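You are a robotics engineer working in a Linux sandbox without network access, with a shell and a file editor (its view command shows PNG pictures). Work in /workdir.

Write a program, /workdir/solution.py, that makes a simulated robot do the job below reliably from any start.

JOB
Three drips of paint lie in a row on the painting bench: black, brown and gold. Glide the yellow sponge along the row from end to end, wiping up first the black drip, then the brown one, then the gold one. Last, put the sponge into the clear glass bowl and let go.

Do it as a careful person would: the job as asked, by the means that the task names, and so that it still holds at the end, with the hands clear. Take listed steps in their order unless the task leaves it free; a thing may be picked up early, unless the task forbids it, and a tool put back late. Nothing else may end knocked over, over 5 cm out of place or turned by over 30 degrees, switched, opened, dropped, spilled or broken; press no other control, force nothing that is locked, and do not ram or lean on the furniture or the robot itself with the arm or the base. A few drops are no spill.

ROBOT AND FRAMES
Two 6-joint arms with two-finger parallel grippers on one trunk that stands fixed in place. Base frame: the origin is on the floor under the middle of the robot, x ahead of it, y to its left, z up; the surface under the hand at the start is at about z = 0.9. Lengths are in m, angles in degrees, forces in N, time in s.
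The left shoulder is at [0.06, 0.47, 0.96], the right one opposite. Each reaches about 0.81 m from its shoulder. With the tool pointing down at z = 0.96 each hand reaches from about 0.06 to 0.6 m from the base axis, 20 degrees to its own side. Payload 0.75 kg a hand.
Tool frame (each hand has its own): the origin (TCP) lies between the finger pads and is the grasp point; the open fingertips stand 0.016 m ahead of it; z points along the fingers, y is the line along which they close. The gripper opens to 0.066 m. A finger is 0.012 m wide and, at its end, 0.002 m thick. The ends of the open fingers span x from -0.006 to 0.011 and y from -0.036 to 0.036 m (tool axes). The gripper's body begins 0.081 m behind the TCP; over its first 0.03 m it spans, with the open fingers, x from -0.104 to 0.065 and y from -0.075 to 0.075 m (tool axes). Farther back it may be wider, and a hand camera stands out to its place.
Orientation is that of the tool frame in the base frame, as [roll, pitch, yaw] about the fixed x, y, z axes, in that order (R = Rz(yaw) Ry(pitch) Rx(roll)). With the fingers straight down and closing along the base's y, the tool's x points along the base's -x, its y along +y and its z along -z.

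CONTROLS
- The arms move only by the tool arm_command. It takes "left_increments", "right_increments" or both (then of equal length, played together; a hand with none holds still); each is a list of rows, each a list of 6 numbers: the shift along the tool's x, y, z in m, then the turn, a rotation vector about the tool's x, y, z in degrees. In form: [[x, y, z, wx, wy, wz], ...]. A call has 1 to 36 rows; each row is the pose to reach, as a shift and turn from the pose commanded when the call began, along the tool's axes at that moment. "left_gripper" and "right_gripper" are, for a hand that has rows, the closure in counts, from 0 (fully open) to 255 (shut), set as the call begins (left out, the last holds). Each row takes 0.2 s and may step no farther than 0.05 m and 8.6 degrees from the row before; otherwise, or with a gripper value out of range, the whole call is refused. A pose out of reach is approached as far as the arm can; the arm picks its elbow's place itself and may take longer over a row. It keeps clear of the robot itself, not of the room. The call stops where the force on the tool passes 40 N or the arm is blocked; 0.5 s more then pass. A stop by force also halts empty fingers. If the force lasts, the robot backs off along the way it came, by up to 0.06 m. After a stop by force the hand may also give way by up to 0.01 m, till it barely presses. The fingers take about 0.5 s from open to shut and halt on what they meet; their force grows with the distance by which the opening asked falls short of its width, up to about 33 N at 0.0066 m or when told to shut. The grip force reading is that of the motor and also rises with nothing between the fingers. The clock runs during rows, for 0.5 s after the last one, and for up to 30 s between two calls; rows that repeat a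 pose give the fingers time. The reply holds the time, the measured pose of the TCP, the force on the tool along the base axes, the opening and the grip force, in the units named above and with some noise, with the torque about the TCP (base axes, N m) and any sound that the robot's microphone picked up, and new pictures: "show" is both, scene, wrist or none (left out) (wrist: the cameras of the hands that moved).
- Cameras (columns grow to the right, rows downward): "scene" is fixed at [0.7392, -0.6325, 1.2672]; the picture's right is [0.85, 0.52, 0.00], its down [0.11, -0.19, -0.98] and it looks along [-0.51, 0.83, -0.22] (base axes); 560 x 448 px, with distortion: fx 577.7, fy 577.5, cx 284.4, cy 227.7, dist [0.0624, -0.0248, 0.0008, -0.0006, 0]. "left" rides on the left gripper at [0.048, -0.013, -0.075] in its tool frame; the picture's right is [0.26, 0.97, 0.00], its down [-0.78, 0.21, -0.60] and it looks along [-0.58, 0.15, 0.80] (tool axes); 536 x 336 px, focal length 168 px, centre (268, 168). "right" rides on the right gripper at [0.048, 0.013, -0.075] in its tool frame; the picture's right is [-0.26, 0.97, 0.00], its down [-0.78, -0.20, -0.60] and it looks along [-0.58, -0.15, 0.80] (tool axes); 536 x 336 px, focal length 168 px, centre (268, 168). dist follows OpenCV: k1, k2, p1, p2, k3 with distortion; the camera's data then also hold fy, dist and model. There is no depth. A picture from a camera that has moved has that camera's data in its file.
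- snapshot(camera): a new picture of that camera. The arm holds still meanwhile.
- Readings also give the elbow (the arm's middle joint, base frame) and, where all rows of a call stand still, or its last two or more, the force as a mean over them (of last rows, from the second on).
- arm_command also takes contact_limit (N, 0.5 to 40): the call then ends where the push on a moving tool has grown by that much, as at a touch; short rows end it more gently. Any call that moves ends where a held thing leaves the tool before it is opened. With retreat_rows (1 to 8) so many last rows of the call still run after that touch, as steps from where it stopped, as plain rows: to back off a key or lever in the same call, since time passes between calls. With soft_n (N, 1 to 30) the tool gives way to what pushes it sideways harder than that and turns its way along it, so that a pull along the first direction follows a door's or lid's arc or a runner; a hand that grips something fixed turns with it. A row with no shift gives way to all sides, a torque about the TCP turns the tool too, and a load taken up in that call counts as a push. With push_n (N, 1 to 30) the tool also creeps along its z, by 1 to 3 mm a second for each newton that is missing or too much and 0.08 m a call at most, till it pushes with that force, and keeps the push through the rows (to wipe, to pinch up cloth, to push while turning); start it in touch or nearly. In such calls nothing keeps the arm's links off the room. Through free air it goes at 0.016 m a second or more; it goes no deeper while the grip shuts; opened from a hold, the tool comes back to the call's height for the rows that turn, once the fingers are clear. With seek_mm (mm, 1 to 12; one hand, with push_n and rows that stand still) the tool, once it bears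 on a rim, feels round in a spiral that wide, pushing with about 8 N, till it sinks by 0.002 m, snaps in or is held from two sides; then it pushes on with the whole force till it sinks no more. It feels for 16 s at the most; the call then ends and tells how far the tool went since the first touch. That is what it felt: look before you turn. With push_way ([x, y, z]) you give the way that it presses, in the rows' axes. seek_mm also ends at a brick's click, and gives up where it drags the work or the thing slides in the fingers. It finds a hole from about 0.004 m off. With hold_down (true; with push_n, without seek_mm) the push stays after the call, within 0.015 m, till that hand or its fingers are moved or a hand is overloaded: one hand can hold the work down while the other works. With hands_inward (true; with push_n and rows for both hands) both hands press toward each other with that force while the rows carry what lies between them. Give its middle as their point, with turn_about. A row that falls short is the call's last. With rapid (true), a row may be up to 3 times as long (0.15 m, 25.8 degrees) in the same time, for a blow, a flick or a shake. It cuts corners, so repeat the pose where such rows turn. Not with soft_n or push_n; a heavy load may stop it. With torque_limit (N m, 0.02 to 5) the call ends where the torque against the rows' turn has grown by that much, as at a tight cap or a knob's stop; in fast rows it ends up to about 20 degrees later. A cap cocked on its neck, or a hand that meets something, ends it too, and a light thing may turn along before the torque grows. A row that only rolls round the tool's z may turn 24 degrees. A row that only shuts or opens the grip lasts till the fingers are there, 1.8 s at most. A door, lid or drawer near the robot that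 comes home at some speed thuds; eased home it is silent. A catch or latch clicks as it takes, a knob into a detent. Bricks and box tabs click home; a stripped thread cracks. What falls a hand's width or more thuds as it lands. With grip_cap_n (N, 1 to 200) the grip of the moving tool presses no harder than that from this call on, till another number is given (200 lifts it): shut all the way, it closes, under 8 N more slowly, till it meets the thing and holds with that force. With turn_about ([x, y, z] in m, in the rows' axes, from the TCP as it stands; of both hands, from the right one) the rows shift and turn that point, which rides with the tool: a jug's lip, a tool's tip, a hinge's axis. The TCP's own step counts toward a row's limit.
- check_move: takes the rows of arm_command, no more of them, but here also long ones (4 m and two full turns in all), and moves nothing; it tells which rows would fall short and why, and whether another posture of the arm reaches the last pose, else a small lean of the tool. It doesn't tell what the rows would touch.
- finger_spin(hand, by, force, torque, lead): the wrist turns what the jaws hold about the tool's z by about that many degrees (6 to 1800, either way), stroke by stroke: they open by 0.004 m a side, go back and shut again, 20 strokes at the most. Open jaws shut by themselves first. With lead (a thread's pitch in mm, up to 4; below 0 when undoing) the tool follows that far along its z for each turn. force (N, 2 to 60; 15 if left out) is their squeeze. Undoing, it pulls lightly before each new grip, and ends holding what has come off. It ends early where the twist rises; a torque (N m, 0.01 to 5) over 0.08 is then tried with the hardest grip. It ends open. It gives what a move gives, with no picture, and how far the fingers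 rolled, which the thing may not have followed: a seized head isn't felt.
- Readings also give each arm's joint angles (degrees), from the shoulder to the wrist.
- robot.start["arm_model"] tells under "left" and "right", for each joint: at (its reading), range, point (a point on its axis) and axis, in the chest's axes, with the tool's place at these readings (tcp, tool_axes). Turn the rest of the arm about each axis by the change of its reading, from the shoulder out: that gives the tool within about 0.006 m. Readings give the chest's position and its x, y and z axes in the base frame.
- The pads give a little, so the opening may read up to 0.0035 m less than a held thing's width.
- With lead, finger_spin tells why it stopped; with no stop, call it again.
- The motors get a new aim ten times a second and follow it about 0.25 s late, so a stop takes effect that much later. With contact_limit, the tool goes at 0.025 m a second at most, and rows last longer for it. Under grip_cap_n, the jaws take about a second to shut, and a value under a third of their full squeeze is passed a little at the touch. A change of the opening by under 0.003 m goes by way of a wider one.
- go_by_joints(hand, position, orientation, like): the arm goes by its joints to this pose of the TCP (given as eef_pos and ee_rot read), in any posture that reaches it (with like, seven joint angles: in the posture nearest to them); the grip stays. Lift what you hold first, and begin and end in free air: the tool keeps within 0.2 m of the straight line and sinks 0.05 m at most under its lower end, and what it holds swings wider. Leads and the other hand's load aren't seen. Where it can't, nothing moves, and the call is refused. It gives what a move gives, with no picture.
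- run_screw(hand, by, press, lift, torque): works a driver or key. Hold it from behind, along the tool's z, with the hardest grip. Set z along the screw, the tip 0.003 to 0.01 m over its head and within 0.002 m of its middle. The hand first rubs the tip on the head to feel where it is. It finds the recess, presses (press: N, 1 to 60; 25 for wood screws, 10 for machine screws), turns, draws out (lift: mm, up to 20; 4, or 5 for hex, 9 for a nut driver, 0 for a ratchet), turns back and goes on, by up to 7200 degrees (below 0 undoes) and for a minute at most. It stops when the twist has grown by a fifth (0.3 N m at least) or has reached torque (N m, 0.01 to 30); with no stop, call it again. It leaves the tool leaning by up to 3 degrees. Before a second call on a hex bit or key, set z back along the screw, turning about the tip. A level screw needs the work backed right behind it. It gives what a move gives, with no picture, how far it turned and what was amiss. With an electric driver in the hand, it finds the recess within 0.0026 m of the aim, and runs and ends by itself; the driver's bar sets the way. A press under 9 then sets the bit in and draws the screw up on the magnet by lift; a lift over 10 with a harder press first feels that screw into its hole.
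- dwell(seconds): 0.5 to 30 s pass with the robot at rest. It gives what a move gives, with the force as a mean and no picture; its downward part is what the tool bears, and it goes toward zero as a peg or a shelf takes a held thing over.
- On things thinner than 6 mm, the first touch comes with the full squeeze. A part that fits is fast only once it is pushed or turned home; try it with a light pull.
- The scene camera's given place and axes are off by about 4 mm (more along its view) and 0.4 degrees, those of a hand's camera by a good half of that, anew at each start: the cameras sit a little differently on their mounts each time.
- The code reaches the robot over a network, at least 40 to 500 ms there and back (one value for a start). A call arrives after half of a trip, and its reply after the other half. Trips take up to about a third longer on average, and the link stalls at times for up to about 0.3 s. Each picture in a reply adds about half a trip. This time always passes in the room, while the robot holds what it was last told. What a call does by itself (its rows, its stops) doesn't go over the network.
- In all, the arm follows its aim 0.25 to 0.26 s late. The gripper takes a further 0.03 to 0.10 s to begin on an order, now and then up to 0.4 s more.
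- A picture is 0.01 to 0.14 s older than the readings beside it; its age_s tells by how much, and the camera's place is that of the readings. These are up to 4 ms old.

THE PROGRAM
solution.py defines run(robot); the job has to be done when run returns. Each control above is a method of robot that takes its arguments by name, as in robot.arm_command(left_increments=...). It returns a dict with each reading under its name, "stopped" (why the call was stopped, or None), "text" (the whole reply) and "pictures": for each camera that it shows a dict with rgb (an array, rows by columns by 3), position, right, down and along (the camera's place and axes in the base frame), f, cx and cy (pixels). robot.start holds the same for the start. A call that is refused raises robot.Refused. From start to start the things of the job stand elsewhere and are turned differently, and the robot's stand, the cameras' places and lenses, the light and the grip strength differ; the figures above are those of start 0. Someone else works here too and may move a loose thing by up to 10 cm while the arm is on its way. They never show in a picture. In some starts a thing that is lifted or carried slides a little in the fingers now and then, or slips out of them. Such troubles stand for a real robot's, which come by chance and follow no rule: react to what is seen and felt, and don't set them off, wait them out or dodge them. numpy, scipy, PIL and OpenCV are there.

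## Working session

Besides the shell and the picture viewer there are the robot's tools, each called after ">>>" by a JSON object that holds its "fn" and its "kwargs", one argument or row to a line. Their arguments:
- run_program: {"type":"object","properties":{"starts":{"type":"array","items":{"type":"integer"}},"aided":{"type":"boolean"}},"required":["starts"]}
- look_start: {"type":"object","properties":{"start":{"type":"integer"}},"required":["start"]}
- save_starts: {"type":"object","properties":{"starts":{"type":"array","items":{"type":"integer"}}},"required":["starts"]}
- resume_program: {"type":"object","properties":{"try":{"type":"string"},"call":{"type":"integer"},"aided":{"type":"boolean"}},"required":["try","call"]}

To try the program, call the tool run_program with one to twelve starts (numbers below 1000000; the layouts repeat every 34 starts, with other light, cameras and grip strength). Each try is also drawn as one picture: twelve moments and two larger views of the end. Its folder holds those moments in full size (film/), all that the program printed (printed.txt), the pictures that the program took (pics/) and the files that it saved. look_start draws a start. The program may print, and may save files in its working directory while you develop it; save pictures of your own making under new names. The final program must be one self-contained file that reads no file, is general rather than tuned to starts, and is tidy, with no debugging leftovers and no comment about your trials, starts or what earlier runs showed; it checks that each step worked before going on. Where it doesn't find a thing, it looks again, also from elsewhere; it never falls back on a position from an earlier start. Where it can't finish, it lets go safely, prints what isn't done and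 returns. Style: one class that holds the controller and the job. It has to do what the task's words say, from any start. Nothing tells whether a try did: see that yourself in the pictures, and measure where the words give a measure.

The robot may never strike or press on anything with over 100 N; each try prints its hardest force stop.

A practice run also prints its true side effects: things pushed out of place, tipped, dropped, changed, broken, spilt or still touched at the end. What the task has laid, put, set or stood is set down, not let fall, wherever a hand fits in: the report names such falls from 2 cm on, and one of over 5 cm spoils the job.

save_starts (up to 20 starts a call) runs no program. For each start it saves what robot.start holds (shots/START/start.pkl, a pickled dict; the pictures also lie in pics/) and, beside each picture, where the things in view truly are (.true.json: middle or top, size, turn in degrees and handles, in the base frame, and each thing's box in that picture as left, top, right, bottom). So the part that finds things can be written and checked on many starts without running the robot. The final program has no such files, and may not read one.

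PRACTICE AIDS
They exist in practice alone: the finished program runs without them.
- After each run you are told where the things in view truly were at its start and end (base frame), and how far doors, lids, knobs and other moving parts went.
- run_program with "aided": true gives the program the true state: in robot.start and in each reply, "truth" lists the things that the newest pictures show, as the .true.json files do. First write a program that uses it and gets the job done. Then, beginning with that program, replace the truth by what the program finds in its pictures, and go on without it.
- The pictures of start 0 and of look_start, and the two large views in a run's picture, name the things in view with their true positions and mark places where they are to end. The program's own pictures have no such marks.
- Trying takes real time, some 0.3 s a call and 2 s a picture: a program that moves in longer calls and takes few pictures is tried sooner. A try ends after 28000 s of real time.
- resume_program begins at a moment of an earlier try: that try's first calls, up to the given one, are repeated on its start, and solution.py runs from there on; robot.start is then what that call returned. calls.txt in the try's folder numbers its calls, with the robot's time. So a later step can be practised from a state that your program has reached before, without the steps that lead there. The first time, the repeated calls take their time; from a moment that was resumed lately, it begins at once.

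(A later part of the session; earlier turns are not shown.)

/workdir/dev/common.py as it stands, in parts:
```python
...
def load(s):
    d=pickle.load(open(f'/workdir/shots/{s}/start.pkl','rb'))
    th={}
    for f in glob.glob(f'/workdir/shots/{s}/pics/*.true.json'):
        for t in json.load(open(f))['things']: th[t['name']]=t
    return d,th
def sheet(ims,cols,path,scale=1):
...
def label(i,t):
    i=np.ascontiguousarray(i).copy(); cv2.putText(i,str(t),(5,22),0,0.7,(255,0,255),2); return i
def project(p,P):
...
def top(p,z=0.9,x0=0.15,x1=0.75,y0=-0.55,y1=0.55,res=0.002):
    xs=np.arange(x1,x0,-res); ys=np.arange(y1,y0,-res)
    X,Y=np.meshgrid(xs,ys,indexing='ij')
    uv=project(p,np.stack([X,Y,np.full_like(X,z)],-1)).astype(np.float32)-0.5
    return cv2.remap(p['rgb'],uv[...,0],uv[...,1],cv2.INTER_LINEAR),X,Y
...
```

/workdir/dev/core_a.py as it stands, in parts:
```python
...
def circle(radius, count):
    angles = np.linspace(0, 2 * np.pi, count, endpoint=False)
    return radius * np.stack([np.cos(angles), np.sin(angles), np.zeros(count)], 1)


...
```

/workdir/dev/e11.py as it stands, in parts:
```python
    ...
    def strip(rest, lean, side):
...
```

View /workdir/out/a.png

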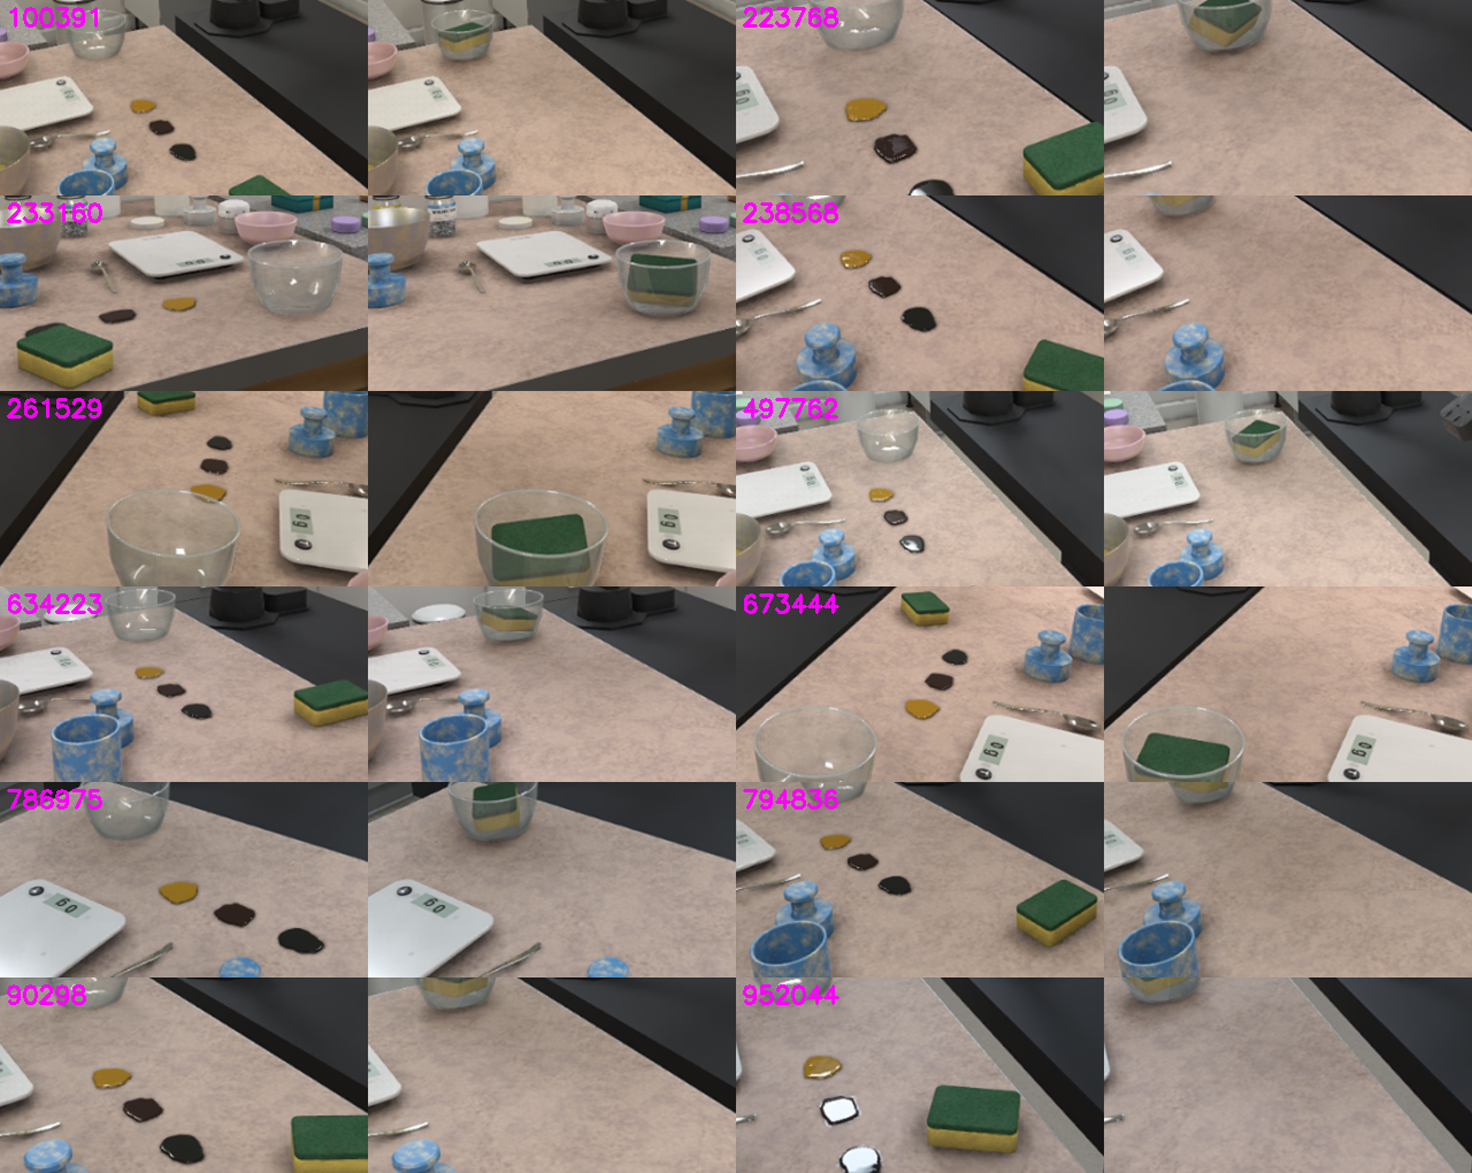

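>>> {"fn": "run_program", "kwargs": {
  "starts": [610431,95213,121445,945477,903067,798311,834300,246432,838141,376589,956926,107954]
}}

```text
start 610431: the program ran to its end; ended at 146 s after 121 calls; force stops 0; side effects: none; picture: runs/066_start610431/film.png
truly, at the start (base frame, m): sponge middle [0.331, 0.168, 0.916]; glass test bowl middle [0.304, -0.222, 0.94], turned 6.0 degrees; blue mould plunger middle [0.59, 0.105, 0.932], turned -90.0 degrees
truly, at the end (base frame, m): sponge middle [0.305, -0.223, 0.94]; glass test bowl middle [0.304, -0.222, 0.94], turned 6.0 degrees; shower steamer middle [0.63, -0.525, 0.921], turned -90.0 degrees; shower steamer middle [0.63, -0.6, 0.921], turned -90.0 degrees; pink weighing bowl middle [0.65, -0.355, 0.926], turned -90.0 degrees
truly, parts that move: kitchen scale tare button slides from 0 (shut) to 2 (open) mm: -0 at the start, -0 to -0 on the way, -0 at the end; dial turns from 0 (shut) to 355 (open) degrees: 0 at the start, 0 to 0 on the way, 0 at the end

start 95213: the program ran to its end; ended at 138 s after 119 calls; force stops 0; side effects: none; picture: runs/066_start95213/film.png
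truly, at the start (base frame, m): sponge middle [0.373, 0.339, 0.916]; glass test bowl middle [0.313, -0.235, 0.94], turned 97.0 degrees; blue mould plunger middle [0.59, 0.155, 0.932], turned -90.0 degrees; shower steamer middle [0.63, -0.475, 0.921], turned -90.0 degrees; shower steamer middle [0.63, -0.55, 0.921], turned -90.0 degrees; blue mould sleeve middle [0.65, 0.26, 0.937], turned -90.0 degrees; teaspoon middle [0.605, 0.015, 0.907], turned -6.0 degrees
truly, at the end (base frame, m): sponge middle [0.313, -0.232, 0.939]; glass test bowl middle [0.313, -0.235, 0.94], turned 97.0 degrees; shower steamer middle [0.63, -0.475, 0.921], turned -90.0 degrees; shower steamer middle [0.63, -0.55, 0.921], turned -90.0 degrees
truly, parts that move: kitchen scale tare button slides from 0 (shut) to 2 (open) mm: -0 at the start, -0 to -0 on the way, -0 at the end; dial turns from 0 (shut) to 355 (open) degrees: 0 at the start, 0 to 0 on the way, 0 at the end

start 121445: the program ran to its end; ended at 121 s after 106 calls; force stops 0; side effects: none; picture: runs/066_start121445/film.png
truly, at the start (base frame, m): sponge middle [0.353, 0.324, 0.916]; glass test bowl middle [0.326, -0.168, 0.94], turned 169.0 degrees; blue mould plunger middle [0.59, 0.155, 0.932], turned -90.0 degrees; shower steamer middle [0.63, -0.475, 0.921], turned -90.0 degrees; shower steamer middle [0.63, -0.55, 0.921], turned -90.0 degrees; blue mould sleeve middle [0.65, 0.26, 0.937], turned -90.0 degrees; teaspoon middle [0.605, 0.015, 0.907], turned -6.0 degrees
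truly, at the end (base frame, m): sponge middle [0.326, -0.168, 0.941]; glass test bowl middle [0.326, -0.168, 0.94], turned 169.0 degrees; shower steamer middle [0.63, -0.475, 0.921], turned -90.0 degrees; shower steamer middle [0.63, -0.55, 0.921], turned -90.0 degrees
truly, parts that move: kitchen scale tare button slides from 0 (shut) to 2 (open) mm: -0 at the start, -0 to -0 on the way, -0 at the end; turntable plate turns from 0 (shut) to 360 (open) degrees: 0 at the start, 0 to 0 on the way, 0 at the end; dial turns from 0 (shut) to 355 (open) degrees: 0 at the start, 0 to 0 on the way, 0 at the end

start 945477: the program ran to its end; ended at 111 s after 104 calls; force stops 0; side effects: none; picture: runs/066_start945477/film.png
truly, at the start (base frame, m): sponge middle [0.589, 0.321, 0.916]; glass test bowl middle [0.471, -0.233, 0.94], turned -39.0 degrees
truly, at the end (base frame, m): sponge middle [0.471, -0.234, 0.939]; glass test bowl middle [0.471, -0.233, 0.94], turned -39.0 degrees
truly, parts that move: kitchen scale tare button slides from 0 (shut) to 2 (open) mm: -0 at the start, -0 to -0 on the way, -0 at the end; dial turns from 0 (shut) to 355 (open) degrees: 0 at the start, 0 to 0 on the way, 0 at the end

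start 903067: the program ran to its end; ended at 106 s after 100 calls; force stops 0; side effects: none; picture: runs/066_start903067/film.png
truly, at the start (base frame, m): sponge middle [0.389, 0.401, 0.916]; glass test bowl middle [0.392, -0.234, 0.94], turned 37.0 degrees; blue mould plunger middle [0.59, 0.205, 0.932], turned -90.0 degrees; shower steamer middle [0.63, -0.5, 0.921], turned -90.0 degrees; shower steamer middle [0.63, -0.425, 0.921], turned -90.0 degrees; blue mould sleeve middle [0.65, 0.31, 0.937], turned -90.0 degrees; teaspoon middle [0.605, 0.065, 0.907], turned -6.0 degrees
truly, at the end (base frame, m): sponge middle [0.392, -0.234, 0.942]; glass test bowl middle [0.392, -0.234, 0.94], turned 37.0 degrees; shower steamer middle [0.63, -0.5, 0.921], turned -90.0 degrees; shower steamer middle [0.63, -0.425, 0.921], turned -90.0 degrees; blue mould sleeve middle [0.65, 0.31, 0.937], turned -90.0 degrees
truly, parts that move: kitchen scale tare button slides from 0 (shut) to 2 (open) mm: -0 at the start, -0 to -0 on the way, -0 at the end; dial turns from 0 (shut) to 355 (open) degrees: 0 at the start, 0 to 0 on the way, 0 at the end

start 798311: the program ran to its end; ended at 128 s after 101 calls; force stops 0; side effects: none; picture: runs/066_start798311/film.png
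truly, at the start (base frame, m): sponge middle [0.483, 0.3, 0.916]; glass test bowl middle [0.302, -0.182, 0.94], turned -87.0 degrees; blue mould plunger middle [0.59, 0.205, 0.932], turned -90.0 degrees; shower steamer middle [0.63, -0.5, 0.921], turned -90.0 degrees; shower steamer middle [0.63, -0.425, 0.921], turned -90.0 degrees; blue mould sleeve middle [0.65, 0.31, 0.937], turned -90.0 degrees; teaspoon middle [0.605, 0.065, 0.907], turned -6.0 degrees
truly, at the end (base frame, m): sponge middle [0.303, -0.182, 0.941]; glass test bowl middle [0.302, -0.182, 0.94], turned -87.0 degrees; shower steamer middle [0.63, -0.5, 0.921], turned -90.0 degrees; shower steamer middle [0.63, -0.425, 0.921], turned -90.0 degrees
truly, parts that move: turntable plate turns from 0 (shut) to 360 (open) degrees: 0 at the start, 0 to 0 on the way, 0 at the end; kitchen scale tare button slides from 0 (shut) to 2 (open) mm: -0 at the start, -0 to -0 on the way, -0 at the end; dial turns from 0 (shut) to 355 (open) degrees: 0 at the start, 0 to 0 on the way, 0 at the end

start 834300: the program ran to its end; ended at 114 s after 104 calls; force stops 0; side effects: none; picture: runs/066_start834300/film.png
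truly, at the start (base frame, m): sponge middle [0.37, 0.371, 0.916]; glass test bowl middle [0.368, -0.232, 0.94], turned -100.0 degrees; blue mould plunger middle [0.59, 0.205, 0.932], turned -90.0 degrees; shower steamer middle [0.63, -0.5, 0.921], turned -90.0 degrees; shower steamer middle [0.63, -0.425, 0.921], turned -90.0 degrees; blue mould sleeve middle [0.65, 0.31, 0.937], turned -90.0 degrees
truly, at the end (base frame, m): sponge middle [0.368, -0.232, 0.942]; glass test bowl middle [0.368, -0.232, 0.94], turned -100.0 degrees; shower steamer middle [0.63, -0.5, 0.921], turned -90.0 degrees; shower steamer middle [0.63, -0.425, 0.921], turned -90.0 degrees
truly, parts that move: kitchen scale tare button slides from 0 (shut) to 2 (open) mm: -0 at the start, -0 to -0 on the way, -0 at the end; turntable plate turns from 0 (shut) to 360 (open) degrees: 0 at the start, 0 to 0 on the way, 0 at the end; dial turns from 0 (shut) to 355 (open) degrees: 0 at the start, 0 to 0 on the way, 0 at the end

start 246432: the program ran to its end; ended at 132 s after 106 calls; force stops 0; side effects: none; picture: runs/066_start246432/film.png
truly, at the start (base frame, m): sponge middle [0.462, 0.218, 0.916]; glass test bowl middle [0.307, -0.183, 0.94], turned 100.0 degrees; kitchen scale tare button middle [0.564, -0.225, 0.919], slid to -0.0 (shut 0.0, open 0.002); blue mould plunger middle [0.59, 0.105, 0.932], turned -90.0 degrees
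truly, at the end (base frame, m): sponge middle [0.311, -0.184, 0.939]; glass test bowl middle [0.307, -0.183, 0.94], turned 100.0 degrees; shower steamer middle [0.63, -0.525, 0.921], turned -90.0 degrees; shower steamer middle [0.63, -0.6, 0.921], turned -90.0 degrees; kitchen scale tare button middle [0.564, -0.225, 0.919], slid to -0.0 (shut 0.0, open 0.002); pink weighing bowl middle [0.65, -0.355, 0.926], turned -90.0 degrees
truly, parts that move: kitchen scale tare button slides from 0 (shut) to 2 (open) mm: -0 at the start, -0 to -0 on the way, -0 at the end; dial turns from 0 (shut) to 355 (open) degrees: 0 at the start, 0 to 0 on the way, 0 at the end

start 838141: the program ran to its end; ended at 128 s after 104 calls; force stops 0; side effects: none; picture: runs/066_start838141/film.png
truly, at the start (base frame, m): sponge middle [0.526, 0.282, 0.916]; glass test bowl middle [0.479, -0.341, 0.94], turned 160.0 degrees; kitchen scale tare button middle [0.614, -0.225, 0.919], slid to -0.0 (shut 0.0, open 0.002)
truly, at the end (base frame, m): sponge middle [0.479, -0.341, 0.942]; glass test bowl middle [0.479, -0.341, 0.94], turned 160.0 degrees; mint green paintbrush middle [0.637, 0.605, 0.904], turned -12.0 degrees
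truly, parts that move: kitchen scale tare button slides from 0 (shut) to 2 (open) mm: -0 at the start, -0 to -0 on the way, -0 at the end; turntable plate turns from 0 (shut) to 360 (open) degrees: 0 at the start, 0 to 0 on the way, 0 at the end; dial turns from 0 (shut) to 355 (open) degrees: 0 at the start, 0 to 0 on the way, 0 at the end

start 376589: the program ran to its end; ended at 145 s after 109 calls; force stops 0; side effects: none; picture: runs/066_start376589/film.png
truly, at the start (base frame, m): sponge middle [0.589, 0.321, 0.916]; glass test bowl middle [0.471, -0.233, 0.94], turned -39.0 degrees
truly, at the end (base frame, m): sponge middle [0.473, -0.231, 0.938]; glass test bowl middle [0.472, -0.233, 0.94], turned -39.0 degrees
truly, parts that move: kitchen scale tare button slides from 0 (shut) to 2 (open) mm: -0 at the start, -0 to -0 on the way, -0 at the end; turntable plate turns from 0 (shut) to 360 (open) degrees: 0 at the start, 0 to 0 on the way, 0 at the end; dial turns from 0 (shut) to 355 (open) degrees: 0 at the start, 0 to 0 on the way, 0 at the end

start 956926: the program ran to its end; ended at 136 s after 111 calls; force stops 0; side effects: none; picture: runs/066_start956926/film.png
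truly, at the start (base frame, m): sponge middle [0.474, 0.342, 0.916]; glass test bowl middle [0.349, -0.206, 0.94], turned -12.0 degrees; blue mould plunger middle [0.59, 0.155, 0.932], turned -90.0 degrees; shower steamer middle [0.63, -0.475, 0.921], turned -90.0 degrees; shower steamer middle [0.63, -0.55, 0.921], turned -90.0 degrees; blue mould sleeve middle [0.65, 0.26, 0.937], turned -90.0 degrees; teaspoon middle [0.605, 0.015, 0.907], turned -6.0 degrees
truly, at the end (base frame, m): sponge middle [0.353, -0.209, 0.936]; glass test bowl middle [0.349, -0.206, 0.94], turned -12.0 degrees; shower steamer middle [0.63, -0.475, 0.921], turned -90.0 degrees; shower steamer middle [0.63, -0.55, 0.921], turned -90.0 degrees
truly, parts that move: kitchen scale tare button slides from 0 (shut) to 2 (open) mm: -0 at the start, -0 to -0 on the way, -0 at the end; turntable plate turns from 0 (shut) to 360 (open) degrees: 0 at the start, 0 to 0 on the way, 0 at the end; dial turns from 0 (shut) to 355 (open) degrees: 0 at the start, 0 to 0 on the way, 0 at the end

start 107954: the program ran to its end; ended at 114 s after 101 calls; force stops 0; side effects: none; picture: runs/066_start107954/film.png
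truly, at the start (base frame, m): sponge middle [0.395, 0.254, 0.916]; glass test bowl middle [0.462, -0.312, 0.94], turned 117.0 degrees; blue mould plunger middle [0.64, 0.105, 0.932], turned -90.0 degrees; kitchen scale tare button middle [0.614, -0.225, 0.919], slid to -0.0 (shut 0.0, open 0.002)
truly, at the end (base frame, m): sponge middle [0.462, -0.312, 0.942]; glass test bowl middle [0.462, -0.312, 0.94], turned 117.0 degrees; mint green paintbrush middle [0.637, 0.605, 0.904], turned -12.0 degrees
truly, parts that move: kitchen scale tare button slides from 0 (shut) to 2 (open) mm: -0 at the start, -0 to -0 on the way, -0 at the end; turntable plate turns from 0 (shut) to 360 (open) degrees: 0 at the start, 0 to 0 on the way, 0 at the end; dial turns from 0 (shut) to 355 (open) degrees: 0 at the start, 0 to 0 on the way, 0 at the end
```

>>> {"fn": "run_program", "kwargs": {
  "starts": [115947,652921,524059,931972,98575,880943,883890,609585,128841,313152,505702,708814]
}}

```text
start 115947: the program ran to its end; ended at 129 s after 102 calls; force stops 0; side effects: none; picture: runs/067_start115947/film.png
truly, at the start (base frame, m): sponge middle [0.526, 0.282, 0.916]; glass test bowl middle [0.479, -0.341, 0.94], turned 160.0 degrees; kitchen scale tare button middle [0.614, -0.225, 0.919], slid to -0.0 (shut 0.0, open 0.002); blue mould plunger middle [0.64, 0.105, 0.932], turned -90.0 degrees
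truly, at the end (base frame, m): sponge middle [0.479, -0.341, 0.941]; glass test bowl middle [0.479, -0.341, 0.94], turned 160.0 degrees
truly, parts that move: kitchen scale tare button slides from 0 (shut) to 2 (open) mm: -0 at the start, -0 to -0 on the way, -0 at the end; dial turns from 0 (shut) to 355 (open) degrees: 0 at the start, 0 to 0 on the way, 0 at the end

start 652921: the program ran to its end; ended at 120 s after 104 calls; force stops 0; side effects: none; picture: runs/067_start652921/film.png
truly, at the start (base frame, m): sponge middle [0.372, 0.267, 0.916]; glass test bowl middle [0.481, -0.347, 0.94], turned 96.0 degrees; blue mould plunger middle [0.64, 0.105, 0.932], turned -90.0 degrees; kitchen scale tare button middle [0.614, -0.225, 0.919], slid to -0.0 (shut 0.0, open 0.002)
truly, at the end (base frame, m): sponge middle [0.479, -0.35, 0.94]; glass test bowl middle [0.481, -0.347, 0.94], turned 96.0 degrees
truly, parts that move: kitchen scale tare button slides from 0 (shut) to 2 (open) mm: -0 at the start, -0 to -0 on the way, -0 at the end; dial turns from 0 (shut) to 355 (open) degrees: 0 at the start, 0 to 0 on the way, 0 at the end

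start 524059: the program ran to its end; ended at 163 s after 108 calls; force stops 0; side effects: none; picture: runs/067_start524059/film.png
truly, at the start (base frame, m): sponge middle [0.454, 0.348, 0.916]; glass test bowl middle [0.412, -0.284, 0.94], turned 170.0 degrees; shower steamer middle [0.68, -0.475, 0.921], turned -90.0 degrees
truly, at the end (base frame, m): sponge middle [0.414, -0.288, 0.937]; glass test bowl middle [0.412, -0.284, 0.94], turned 170.0 degrees
truly, parts that move: kitchen scale tare button slides from 0 (shut) to 2 (open) mm: -0 at the start, -0 to -0 on the way, -0 at the end; turntable plate turns from 0 (shut) to 360 (open) degrees: 0 at the start, 0 to 0 on the way, 0 at the end; dial turns from 0 (shut) to 355 (open) degrees: 0 at the start, 0 to 0 on the way, 0 at the end

start 931972: the program ran to its end; ended at 151 s after 144 calls; force stops 0; side effects: none; picture: runs/067_start931972/film.png
truly, at the start (base frame, m): sponge middle [0.394, 0.269, 0.916]; glass test bowl middle [0.383, -0.32, 0.94], turned 20.0 degrees; blue mould plunger middle [0.59, 0.055, 0.932], turned -90.0 degrees; kitchen scale tare button middle [0.564, -0.275, 0.919], slid to -0.0 (shut 0.0, open 0.002)
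truly, at the end (base frame, m): sponge middle [0.382, -0.32, 0.94]; glass test bowl middle [0.383, -0.32, 0.94], turned 20.0 degrees; mint green paintbrush middle [0.587, 0.555, 0.904], turned -12.0 degrees; kitchen scale tare button middle [0.564, -0.275, 0.919], slid to -0.0 (shut 0.0, open 0.002); shower steamer middle [0.63, -0.575, 0.921], turned -90.0 degrees; pink weighing bowl middle [0.65, -0.405, 0.926], turned -90.0 degrees
truly, parts that move: kitchen scale tare button slides from 0 (shut) to 2 (open) mm: -0 at the start, -0 to -0 on the way, -0 at the end; turntable plate turns from 0 (shut) to 360 (open) degrees: 0 at the start, 0 to 0 on the way, 0 at the end; dial turns from 0 (shut) to 355 (open) degrees: 0 at the start, 0 to 0 on the way, 0 at the end

start 98575: the program ran to its end; ended at 125 s after 100 calls; force stops 1, the hardest at 40 N; side effects: none; picture: runs/067_start98575/film.png
truly, at the start (base frame, m): sponge middle [0.285, 0.113, 0.916]; glass test bowl middle [0.331, -0.284, 0.94], turned 150.0 degrees; mint green paintbrush middle [0.587, 0.555, 0.904], turned -12.0 degrees; kitchen scale tare button middle [0.564, -0.275, 0.919], slid to -0.0 (shut 0.0, open 0.002)
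truly, at the end (base frame, m): sponge middle [0.331, -0.284, 0.94]; glass test bowl middle [0.331, -0.284, 0.94], turned 150.0 degrees; mint green paintbrush middle [0.587, 0.555, 0.904], turned -12.0 degrees; kitchen scale tare button middle [0.564, -0.275, 0.919], slid to -0.0 (shut 0.0, open 0.002); shower steamer middle [0.63, -0.575, 0.921], turned -90.0 degrees; pink weighing bowl middle [0.65, -0.405, 0.926], turned -90.0 degrees; shower steamer middle [0.63, -0.65, 0.921], turned -90.0 degrees
truly, parts that move: kitchen scale tare button slides from 0 (shut) to 2 (open) mm: -0 at the start, -0 to -0 on the way, -0 at the end

start 880943: the program ran to its end; ended at 132 s after 115 calls; force stops 0; side effects: none; picture: runs/067_start880943/film.png
truly, at the start (base frame, m): sponge middle [0.346, 0.296, 0.916]; glass test bowl middle [0.368, -0.177, 0.94], turned 14.0 degrees; blue mould plunger middle [0.59, 0.205, 0.932], turned -90.0 degrees; shower steamer middle [0.63, -0.5, 0.921], turned -90.0 degrees; shower steamer middle [0.63, -0.425, 0.921], turned -90.0 degrees; blue mould sleeve middle [0.65, 0.31, 0.937], turned -90.0 degrees
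truly, at the end (base frame, m): sponge middle [0.369, -0.18, 0.941]; glass test bowl middle [0.368, -0.177, 0.94], turned 14.0 degrees; shower steamer middle [0.63, -0.5, 0.921], turned -90.0 degrees; shower steamer middle [0.63, -0.425, 0.921], turned -90.0 degrees
truly, parts that move: kitchen scale tare button slides from 0 (shut) to 2 (open) mm: -0 at the start, -0 to -0 on the way, -0 at the end; dial turns from 0 (shut) to 355 (open) degrees: 0 at the start, 0 to 0 on the way, 0 at the end

start 883890: the program ran to its end; ended at 191 s after 160 calls; force stops 0; side effects: none; picture: runs/067_start883890/film.png
truly, at the start (base frame, m): sponge middle [0.537, 0.265, 0.916]; glass test bowl middle [0.449, -0.395, 0.94], turned 83.0 degrees; kitchen scale tare button middle [0.614, -0.275, 0.919], slid to -0.0 (shut 0.0, open 0.002); blue mould plunger middle [0.64, 0.055, 0.932], turned -90.0 degrees
truly, at the end (base frame, m): sponge middle [0.449, -0.394, 0.941]; glass test bowl middle [0.449, -0.395, 0.94], turned 83.0 degrees; mint green paintbrush middle [0.637, 0.555, 0.904], turned -12.0 degrees; kitchen scale tare button middle [0.614, -0.275, 0.919], slid to -0.0 (shut 0.0, open 0.002)
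truly, parts that move: kitchen scale tare button slides from 0 (shut) to 2 (open) mm: -0 at the start, -0 to -0 on the way, -0 at the end; turntable plate turns from 0 (shut) to 360 (open) degrees: 0 at the start, 0 to 0 on the way, 0 at the end; airbrush power button slides from 0 (shut) to 2 (open) mm: -0 at the start, -0 to -0 on the way, -0 at the end; dial turns from 0 (shut) to 355 (open) degrees: 0 at the start, 0 to 0 on the way, 0 at the end

start 609585: the program ran to its end; ended at 162 s after 115 calls; force stops 0; side effects: none; picture: runs/067_start609585/film.png
truly, at the start (base frame, m): sponge middle [0.41, 0.269, 0.916]; glass test bowl middle [0.424, -0.3, 0.94], turned 88.0 degrees; blue mould plunger middle [0.59, 0.105, 0.932], turned -90.0 degrees; kitchen scale tare button middle [0.564, -0.225, 0.919], slid to -0.0 (shut 0.0, open 0.002)
truly, at the end (base frame, m): sponge middle [0.424, -0.3, 0.941]; glass test bowl middle [0.424, -0.3, 0.94], turned 88.0 degrees; mint green paintbrush middle [0.587, 0.605, 0.904], turned -12.0 degrees; shower steamer middle [0.63, -0.525, 0.921], turned -90.0 degrees; shower steamer middle [0.63, -0.6, 0.921], turned -90.0 degrees; kitchen scale tare button middle [0.564, -0.225, 0.919], slid to -0.0 (shut 0.0, open 0.002); pink weighing bowl middle [0.65, -0.355, 0.926], turned -90.0 degrees
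truly, parts that move: kitchen scale tare button slides from 0 (shut) to 2 (open) mm: -0 at the start, -0 to -0 on the way, -0 at the end; turntable plate turns from 0 (shut) to 360 (open) degrees: 0 at the start, 0 to 0 on the way, 0 at the end; dial turns from 0 (shut) to 355 (open) degrees: 0 at the start, 0 to 0 on the way, 0 at the end

start 128841: the program ran to its end; ended at 148 s after 139 calls; force stops 0; side effects: none; picture: runs/067_start128841/film.png
truly, at the start (base frame, m): sponge middle [0.372, 0.213, 0.916]; glass test bowl middle [0.435, -0.377, 0.94], turned -111.0 degrees; kitchen scale tare button middle [0.614, -0.275, 0.919], slid to -0.0 (shut 0.0, open 0.002); blue mould plunger middle [0.64, 0.055, 0.932], turned -90.0 degrees
truly, at the end (base frame, m): sponge middle [0.435, -0.376, 0.942]; glass test bowl middle [0.435, -0.377, 0.94], turned -111.0 degrees; mint green paintbrush middle [0.637, 0.555, 0.904], turned -12.0 degrees; kitchen scale tare button middle [0.614, -0.275, 0.919], slid to -0.0 (shut 0.0, open 0.002)
truly, parts that move: kitchen scale tare button slides from 0 (shut) to 2 (open) mm: -0 at the start, -0 to -0 on the way, -0 at the end; dial turns from 0 (shut) to 355 (open) degrees: 0 at the start, 0 to 0 on the way, 0 at the end

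start 313152: the program ran to its end; ended at 125 s after 100 calls; force stops 0; side effects: none; picture: runs/067_start313152/film.png
truly, at the start (base frame, m): sponge middle [0.478, 0.314, 0.916]; glass test bowl middle [0.322, -0.305, 0.94], turned -6.0 degrees; kitchen scale tare button middle [0.564, -0.225, 0.919], slid to -0.0 (shut 0.0, open 0.002); blue mould plunger middle [0.59, 0.105, 0.932], turned -90.0 degrees; teaspoon middle [0.605, -0.035, 0.907], turned -6.0 degrees
truly, at the end (base frame, m): sponge middle [0.323, -0.306, 0.94]; glass test bowl middle [0.322, -0.305, 0.94], turned -6.0 degrees; shower steamer middle [0.63, -0.525, 0.921], turned -90.0 degrees; shower steamer middle [0.63, -0.6, 0.921], turned -90.0 degrees; kitchen scale tare button middle [0.564, -0.225, 0.919], slid to -0.0 (shut 0.0, open 0.002); pink weighing bowl middle [0.65, -0.355, 0.926], turned -90.0 degrees
truly, parts that move: kitchen scale tare button slides from 0 (shut) to 2 (open) mm: -0 at the start, -0 to -0 on the way, -0 at the end; dial turns from 0 (shut) to 355 (open) degrees: 0 at the start, 0 to 0 on the way, 0 at the end

start 505702: the program ran to its end; ended at 129 s after 98 calls; force stops 0; side effects: none; picture: runs/067_start505702/film.png
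truly, at the start (base frame, m): sponge middle [0.328, 0.255, 0.916]; glass test bowl middle [0.361, -0.345, 0.94], turned -142.0 degrees; blue mould plunger middle [0.59, 0.105, 0.932], turned -90.0 degrees; kitchen scale tare button middle [0.564, -0.225, 0.919], slid to -0.0 (shut 0.0, open 0.002)
truly, at the end (base frame, m): sponge middle [0.361, -0.345, 0.941]; glass test bowl middle [0.361, -0.345, 0.94], turned -142.0 degrees; shower steamer middle [0.63, -0.525, 0.921], turned -90.0 degrees; shower steamer middle [0.63, -0.6, 0.921], turned -90.0 degrees; kitchen scale tare button middle [0.564, -0.225, 0.919], slid to -0.0 (shut 0.0, open 0.002); pink weighing bowl middle [0.65, -0.355, 0.926], turned -90.0 degrees
truly, parts that move: kitchen scale tare button slides from 0 (shut) to 2 (open) mm: -0 at the start, -0 to -0 on the way, -0 at the end; dial turns from 0 (shut) to 355 (open) degrees: 0 at the start, 0 to 0 on the way, 0 at the end

start 708814: the program ran to its end; ended at 138 s after 101 calls; force stops 0; side effects: none; picture: runs/067_start708814/film.png
truly, at the start (base frame, m): sponge middle [0.481, 0.275, 0.916]; glass test bowl middle [0.426, -0.284, 0.94], turned -93.0 degrees; blue mould plunger middle [0.64, 0.155, 0.932], turned -90.0 degrees; kitchen scale tare button middle [0.614, -0.175, 0.919], slid to -0.0 (shut 0.0, open 0.002)
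truly, at the end (base frame, m): sponge middle [0.426, -0.284, 0.941]; glass test bowl middle [0.426, -0.284, 0.94], turned -93.0 degrees
truly, parts that move: kitchen scale tare button slides from 0 (shut) to 2 (open) mm: -0 at the start, -0 to -0 on the way, -0 at the end; dial turns from 0 (shut) to 355 (open) degrees: 0 at the start, 0 to 0 on the way, 0 at the end
```

```bash
cd /workdir/dev; cat > t76.py <<'EOF'
import sys,glob,json,pickle,numpy as np,cv2
from common import *
rows=pickle.load(open('layout_rows.pkl','rb')); ims=[]
for d in sorted(glob.glob('/workdir/runs/06[567]_*')):
    s=int(d.split('start')[1]); r=rows[s%34][1]
    F=sorted(glob.glob(d+'/film/*.png')); cam={k:np.array(v) for k,v in json.load(open(d+'/pics/000_scene.json')).items()}
    pair=[]
    for f in (F[0],F[-1]):
        im=cv2.resize(cv2.imread(f)[...,::-1][:,70:570],(560,448),interpolation=cv2.INTER_CUBIC)
        pair.append(top(dict(cam,rgb=im),x0=r[0]-.05,x1=r[0]+.05,y0=r[1]-.15,y1=r[1]+.15,res=0.00125)[0][:80,:240])
    ims.append(label(np.pad(np.vstack(pair),((0,6),(0,6),(0,0)),constant_values=255),s))
    t=open(d+'/printed.txt').read().strip() if glob.glob(d+'/printed.txt') else ''
    if t: print(s,t)
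sheet(ims,6,'/workdir/out/a.png')
EOF
python3 t76.py; md5sum ../solution.py; grep -n -i -E "truth|debug|imwrite|open\(|pickle|\.save|trial" ../solution.py
```

```text
97b0251d056776895275ef392d228b4c  ../solution.py
```

View /workdir/out/a.png

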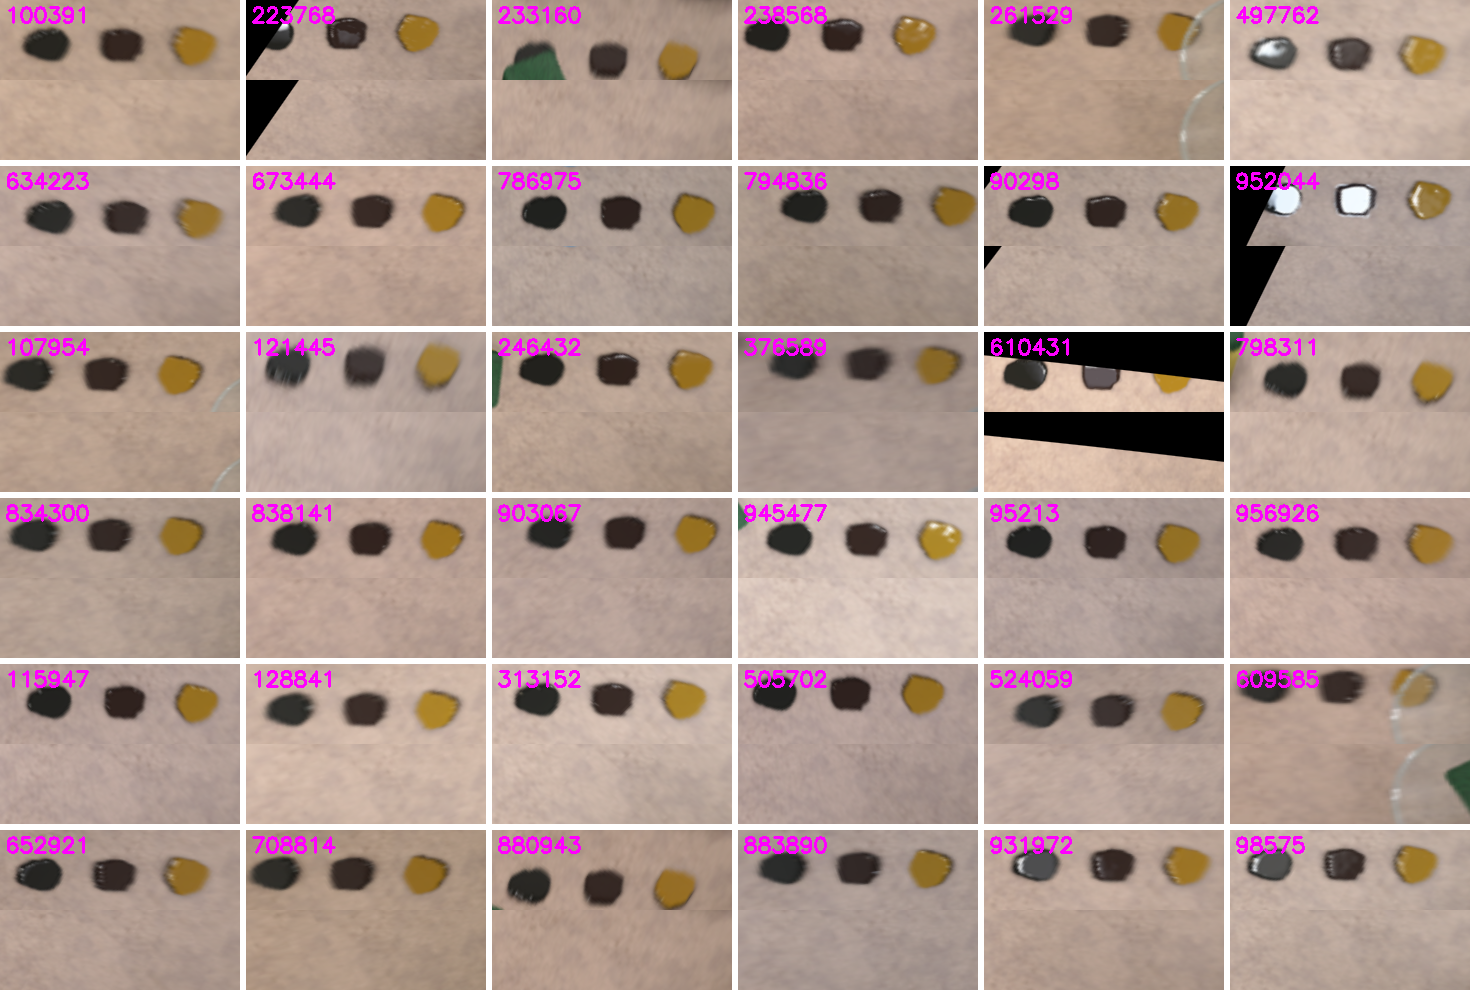

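```bash
cd /workdir/dev; cat > t77.py <<'EOF'
import sys,glob,json,pickle,numpy as np,cv2
from common import *
rows=pickle.load(open('layout_rows.pkl','rb')); ims=[]
for s in (223768,952044,610431):
    d=glob.glob(f'/workdir/runs/06[567]_start{s}')[0]; r=rows[s%34]; C=[]
    for f in sorted(glob.glob(d+'/pics/*t.png')):
        v={k:np.array(x) for k,x in json.load(open(f[:-4]+'.json')).items()}
        uv=project(v,r)
        if v['position'][2]>1.1 and abs(uv[1,0]-268)<130 and 20<uv[1,1]<140: C.append((f,uv))
    print(s,[c[0][-13:] for c in C])
    for f,uv in (C[0],C[-1]):
        ims.append(label(cv2.imread(f)[:220,:,::-1],f'{s} {f.split("/")[-1]}'))
sheet(ims,2,'/workdir/out/a.png',1.35)
EOF
python3 t77.py
```

```text
223768 ['/006_left.png', '012_right.png', '017_right.png', '/087_left.png']
952044 ['006_right.png', '/013_left.png', '019_right.png']
610431 ['/006_left.png', '/010_left.png', '017_right.png', '020_right.png', '/084_left.png', '141_right.png']
```

View /workdir/out/a.png

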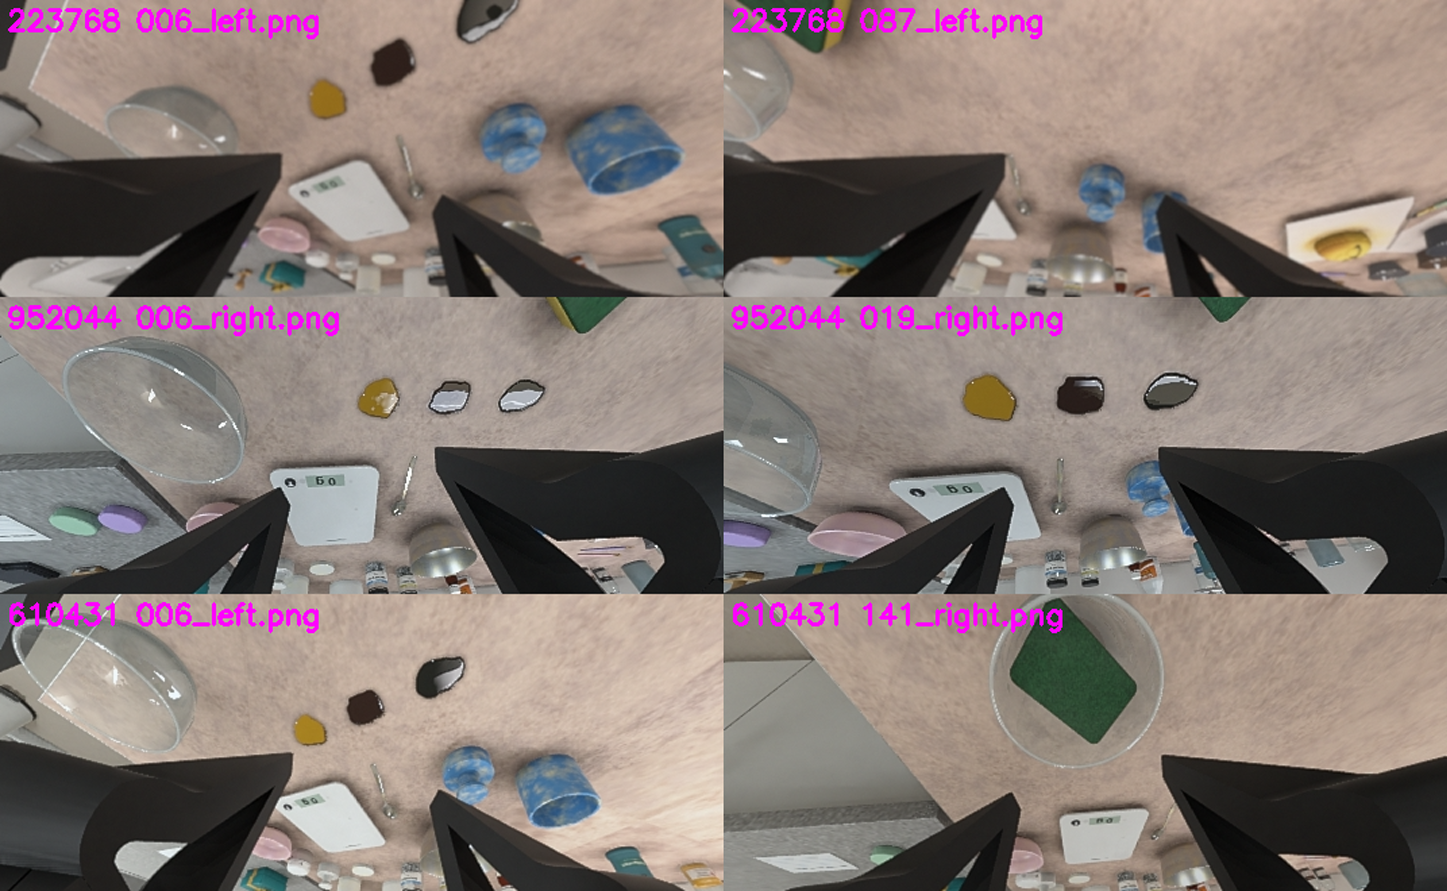

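```bash
cd /workdir/dev; python3 - <<'EOF'
import glob,json,pickle,numpy as np,cv2
from common import *
rows=pickle.load(open('layout_rows.pkl','rb')); ims=[]
for s,lo,hi in ((952044,60,999),(610431,84,84)):
    d=glob.glob(f'/workdir/runs/06[567]_start{s}')[0]; r=rows[s%34]
    for f in sorted(glob.glob(d+'/pics/*t.png')):
        v={k:np.array(x) for k,x in json.load(open(f[:-4]+'.json')).items()}
        if v['position'][2]>1.1 and lo<=int(f.split('/')[-1][:3])<=hi:
            im=cv2.imread(f)[...,::-1].copy()
            for u in project(v,r): cv2.circle(im,tuple(int(x) for x in u),28,(0,0,255),1)
            ims.append(label(im,f'{s} {f.split("/")[-1]}'))
sheet(ims,2,'/workdir/out/a.png',1.2)
EOF
```

```text
(no output)
```

View /workdir/out/a.png

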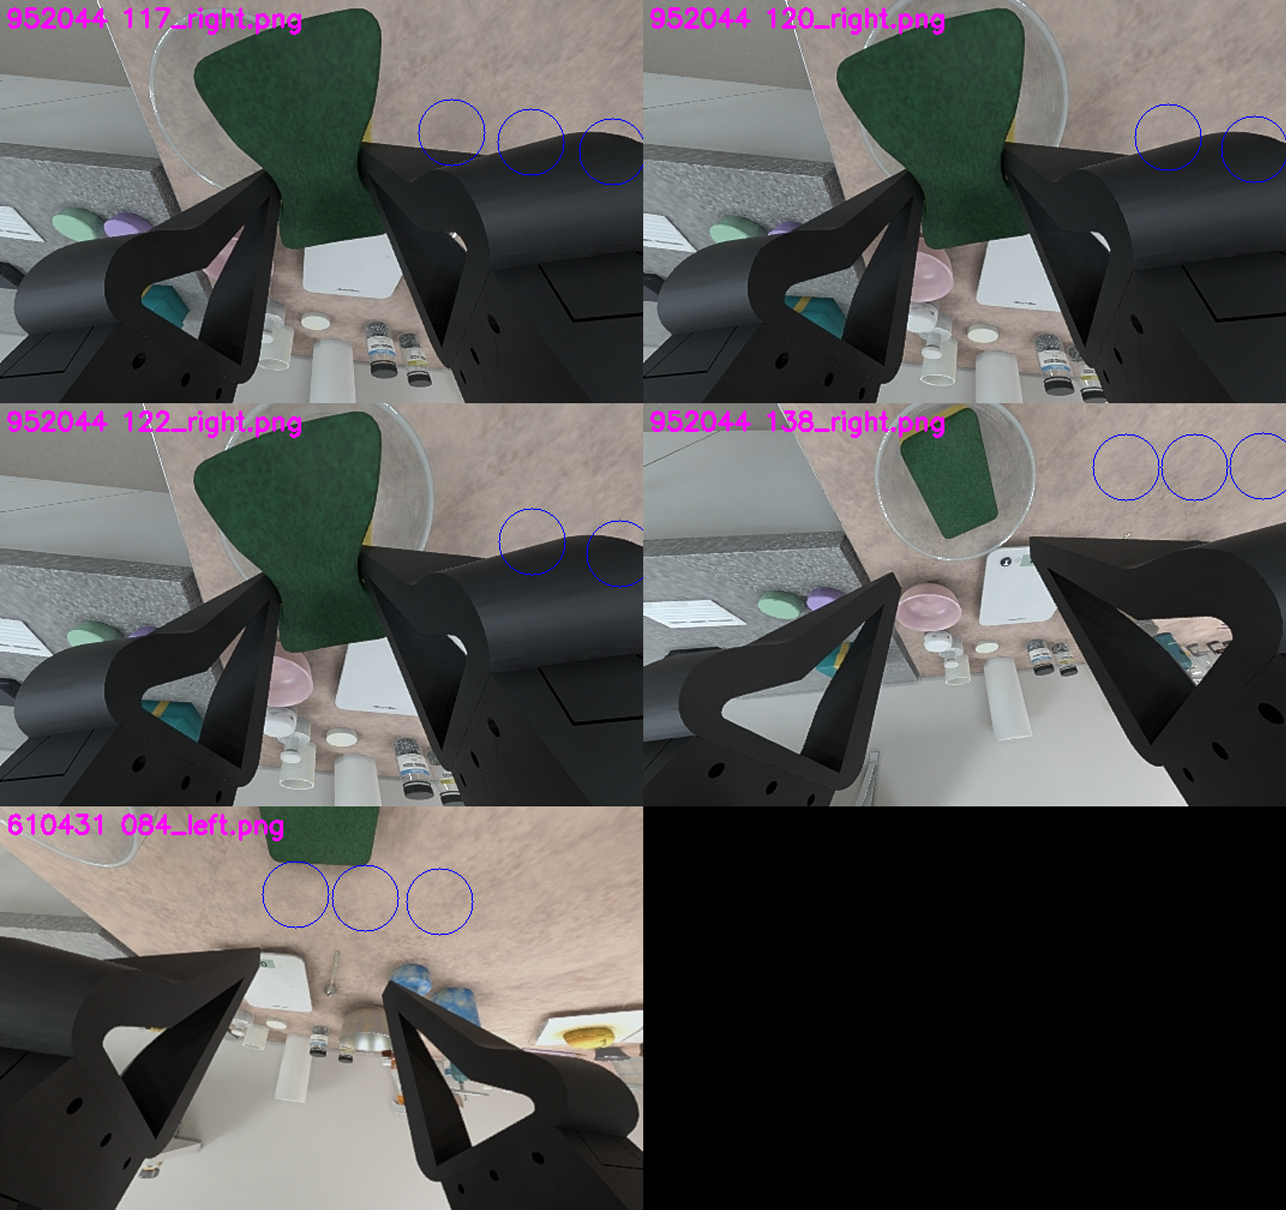

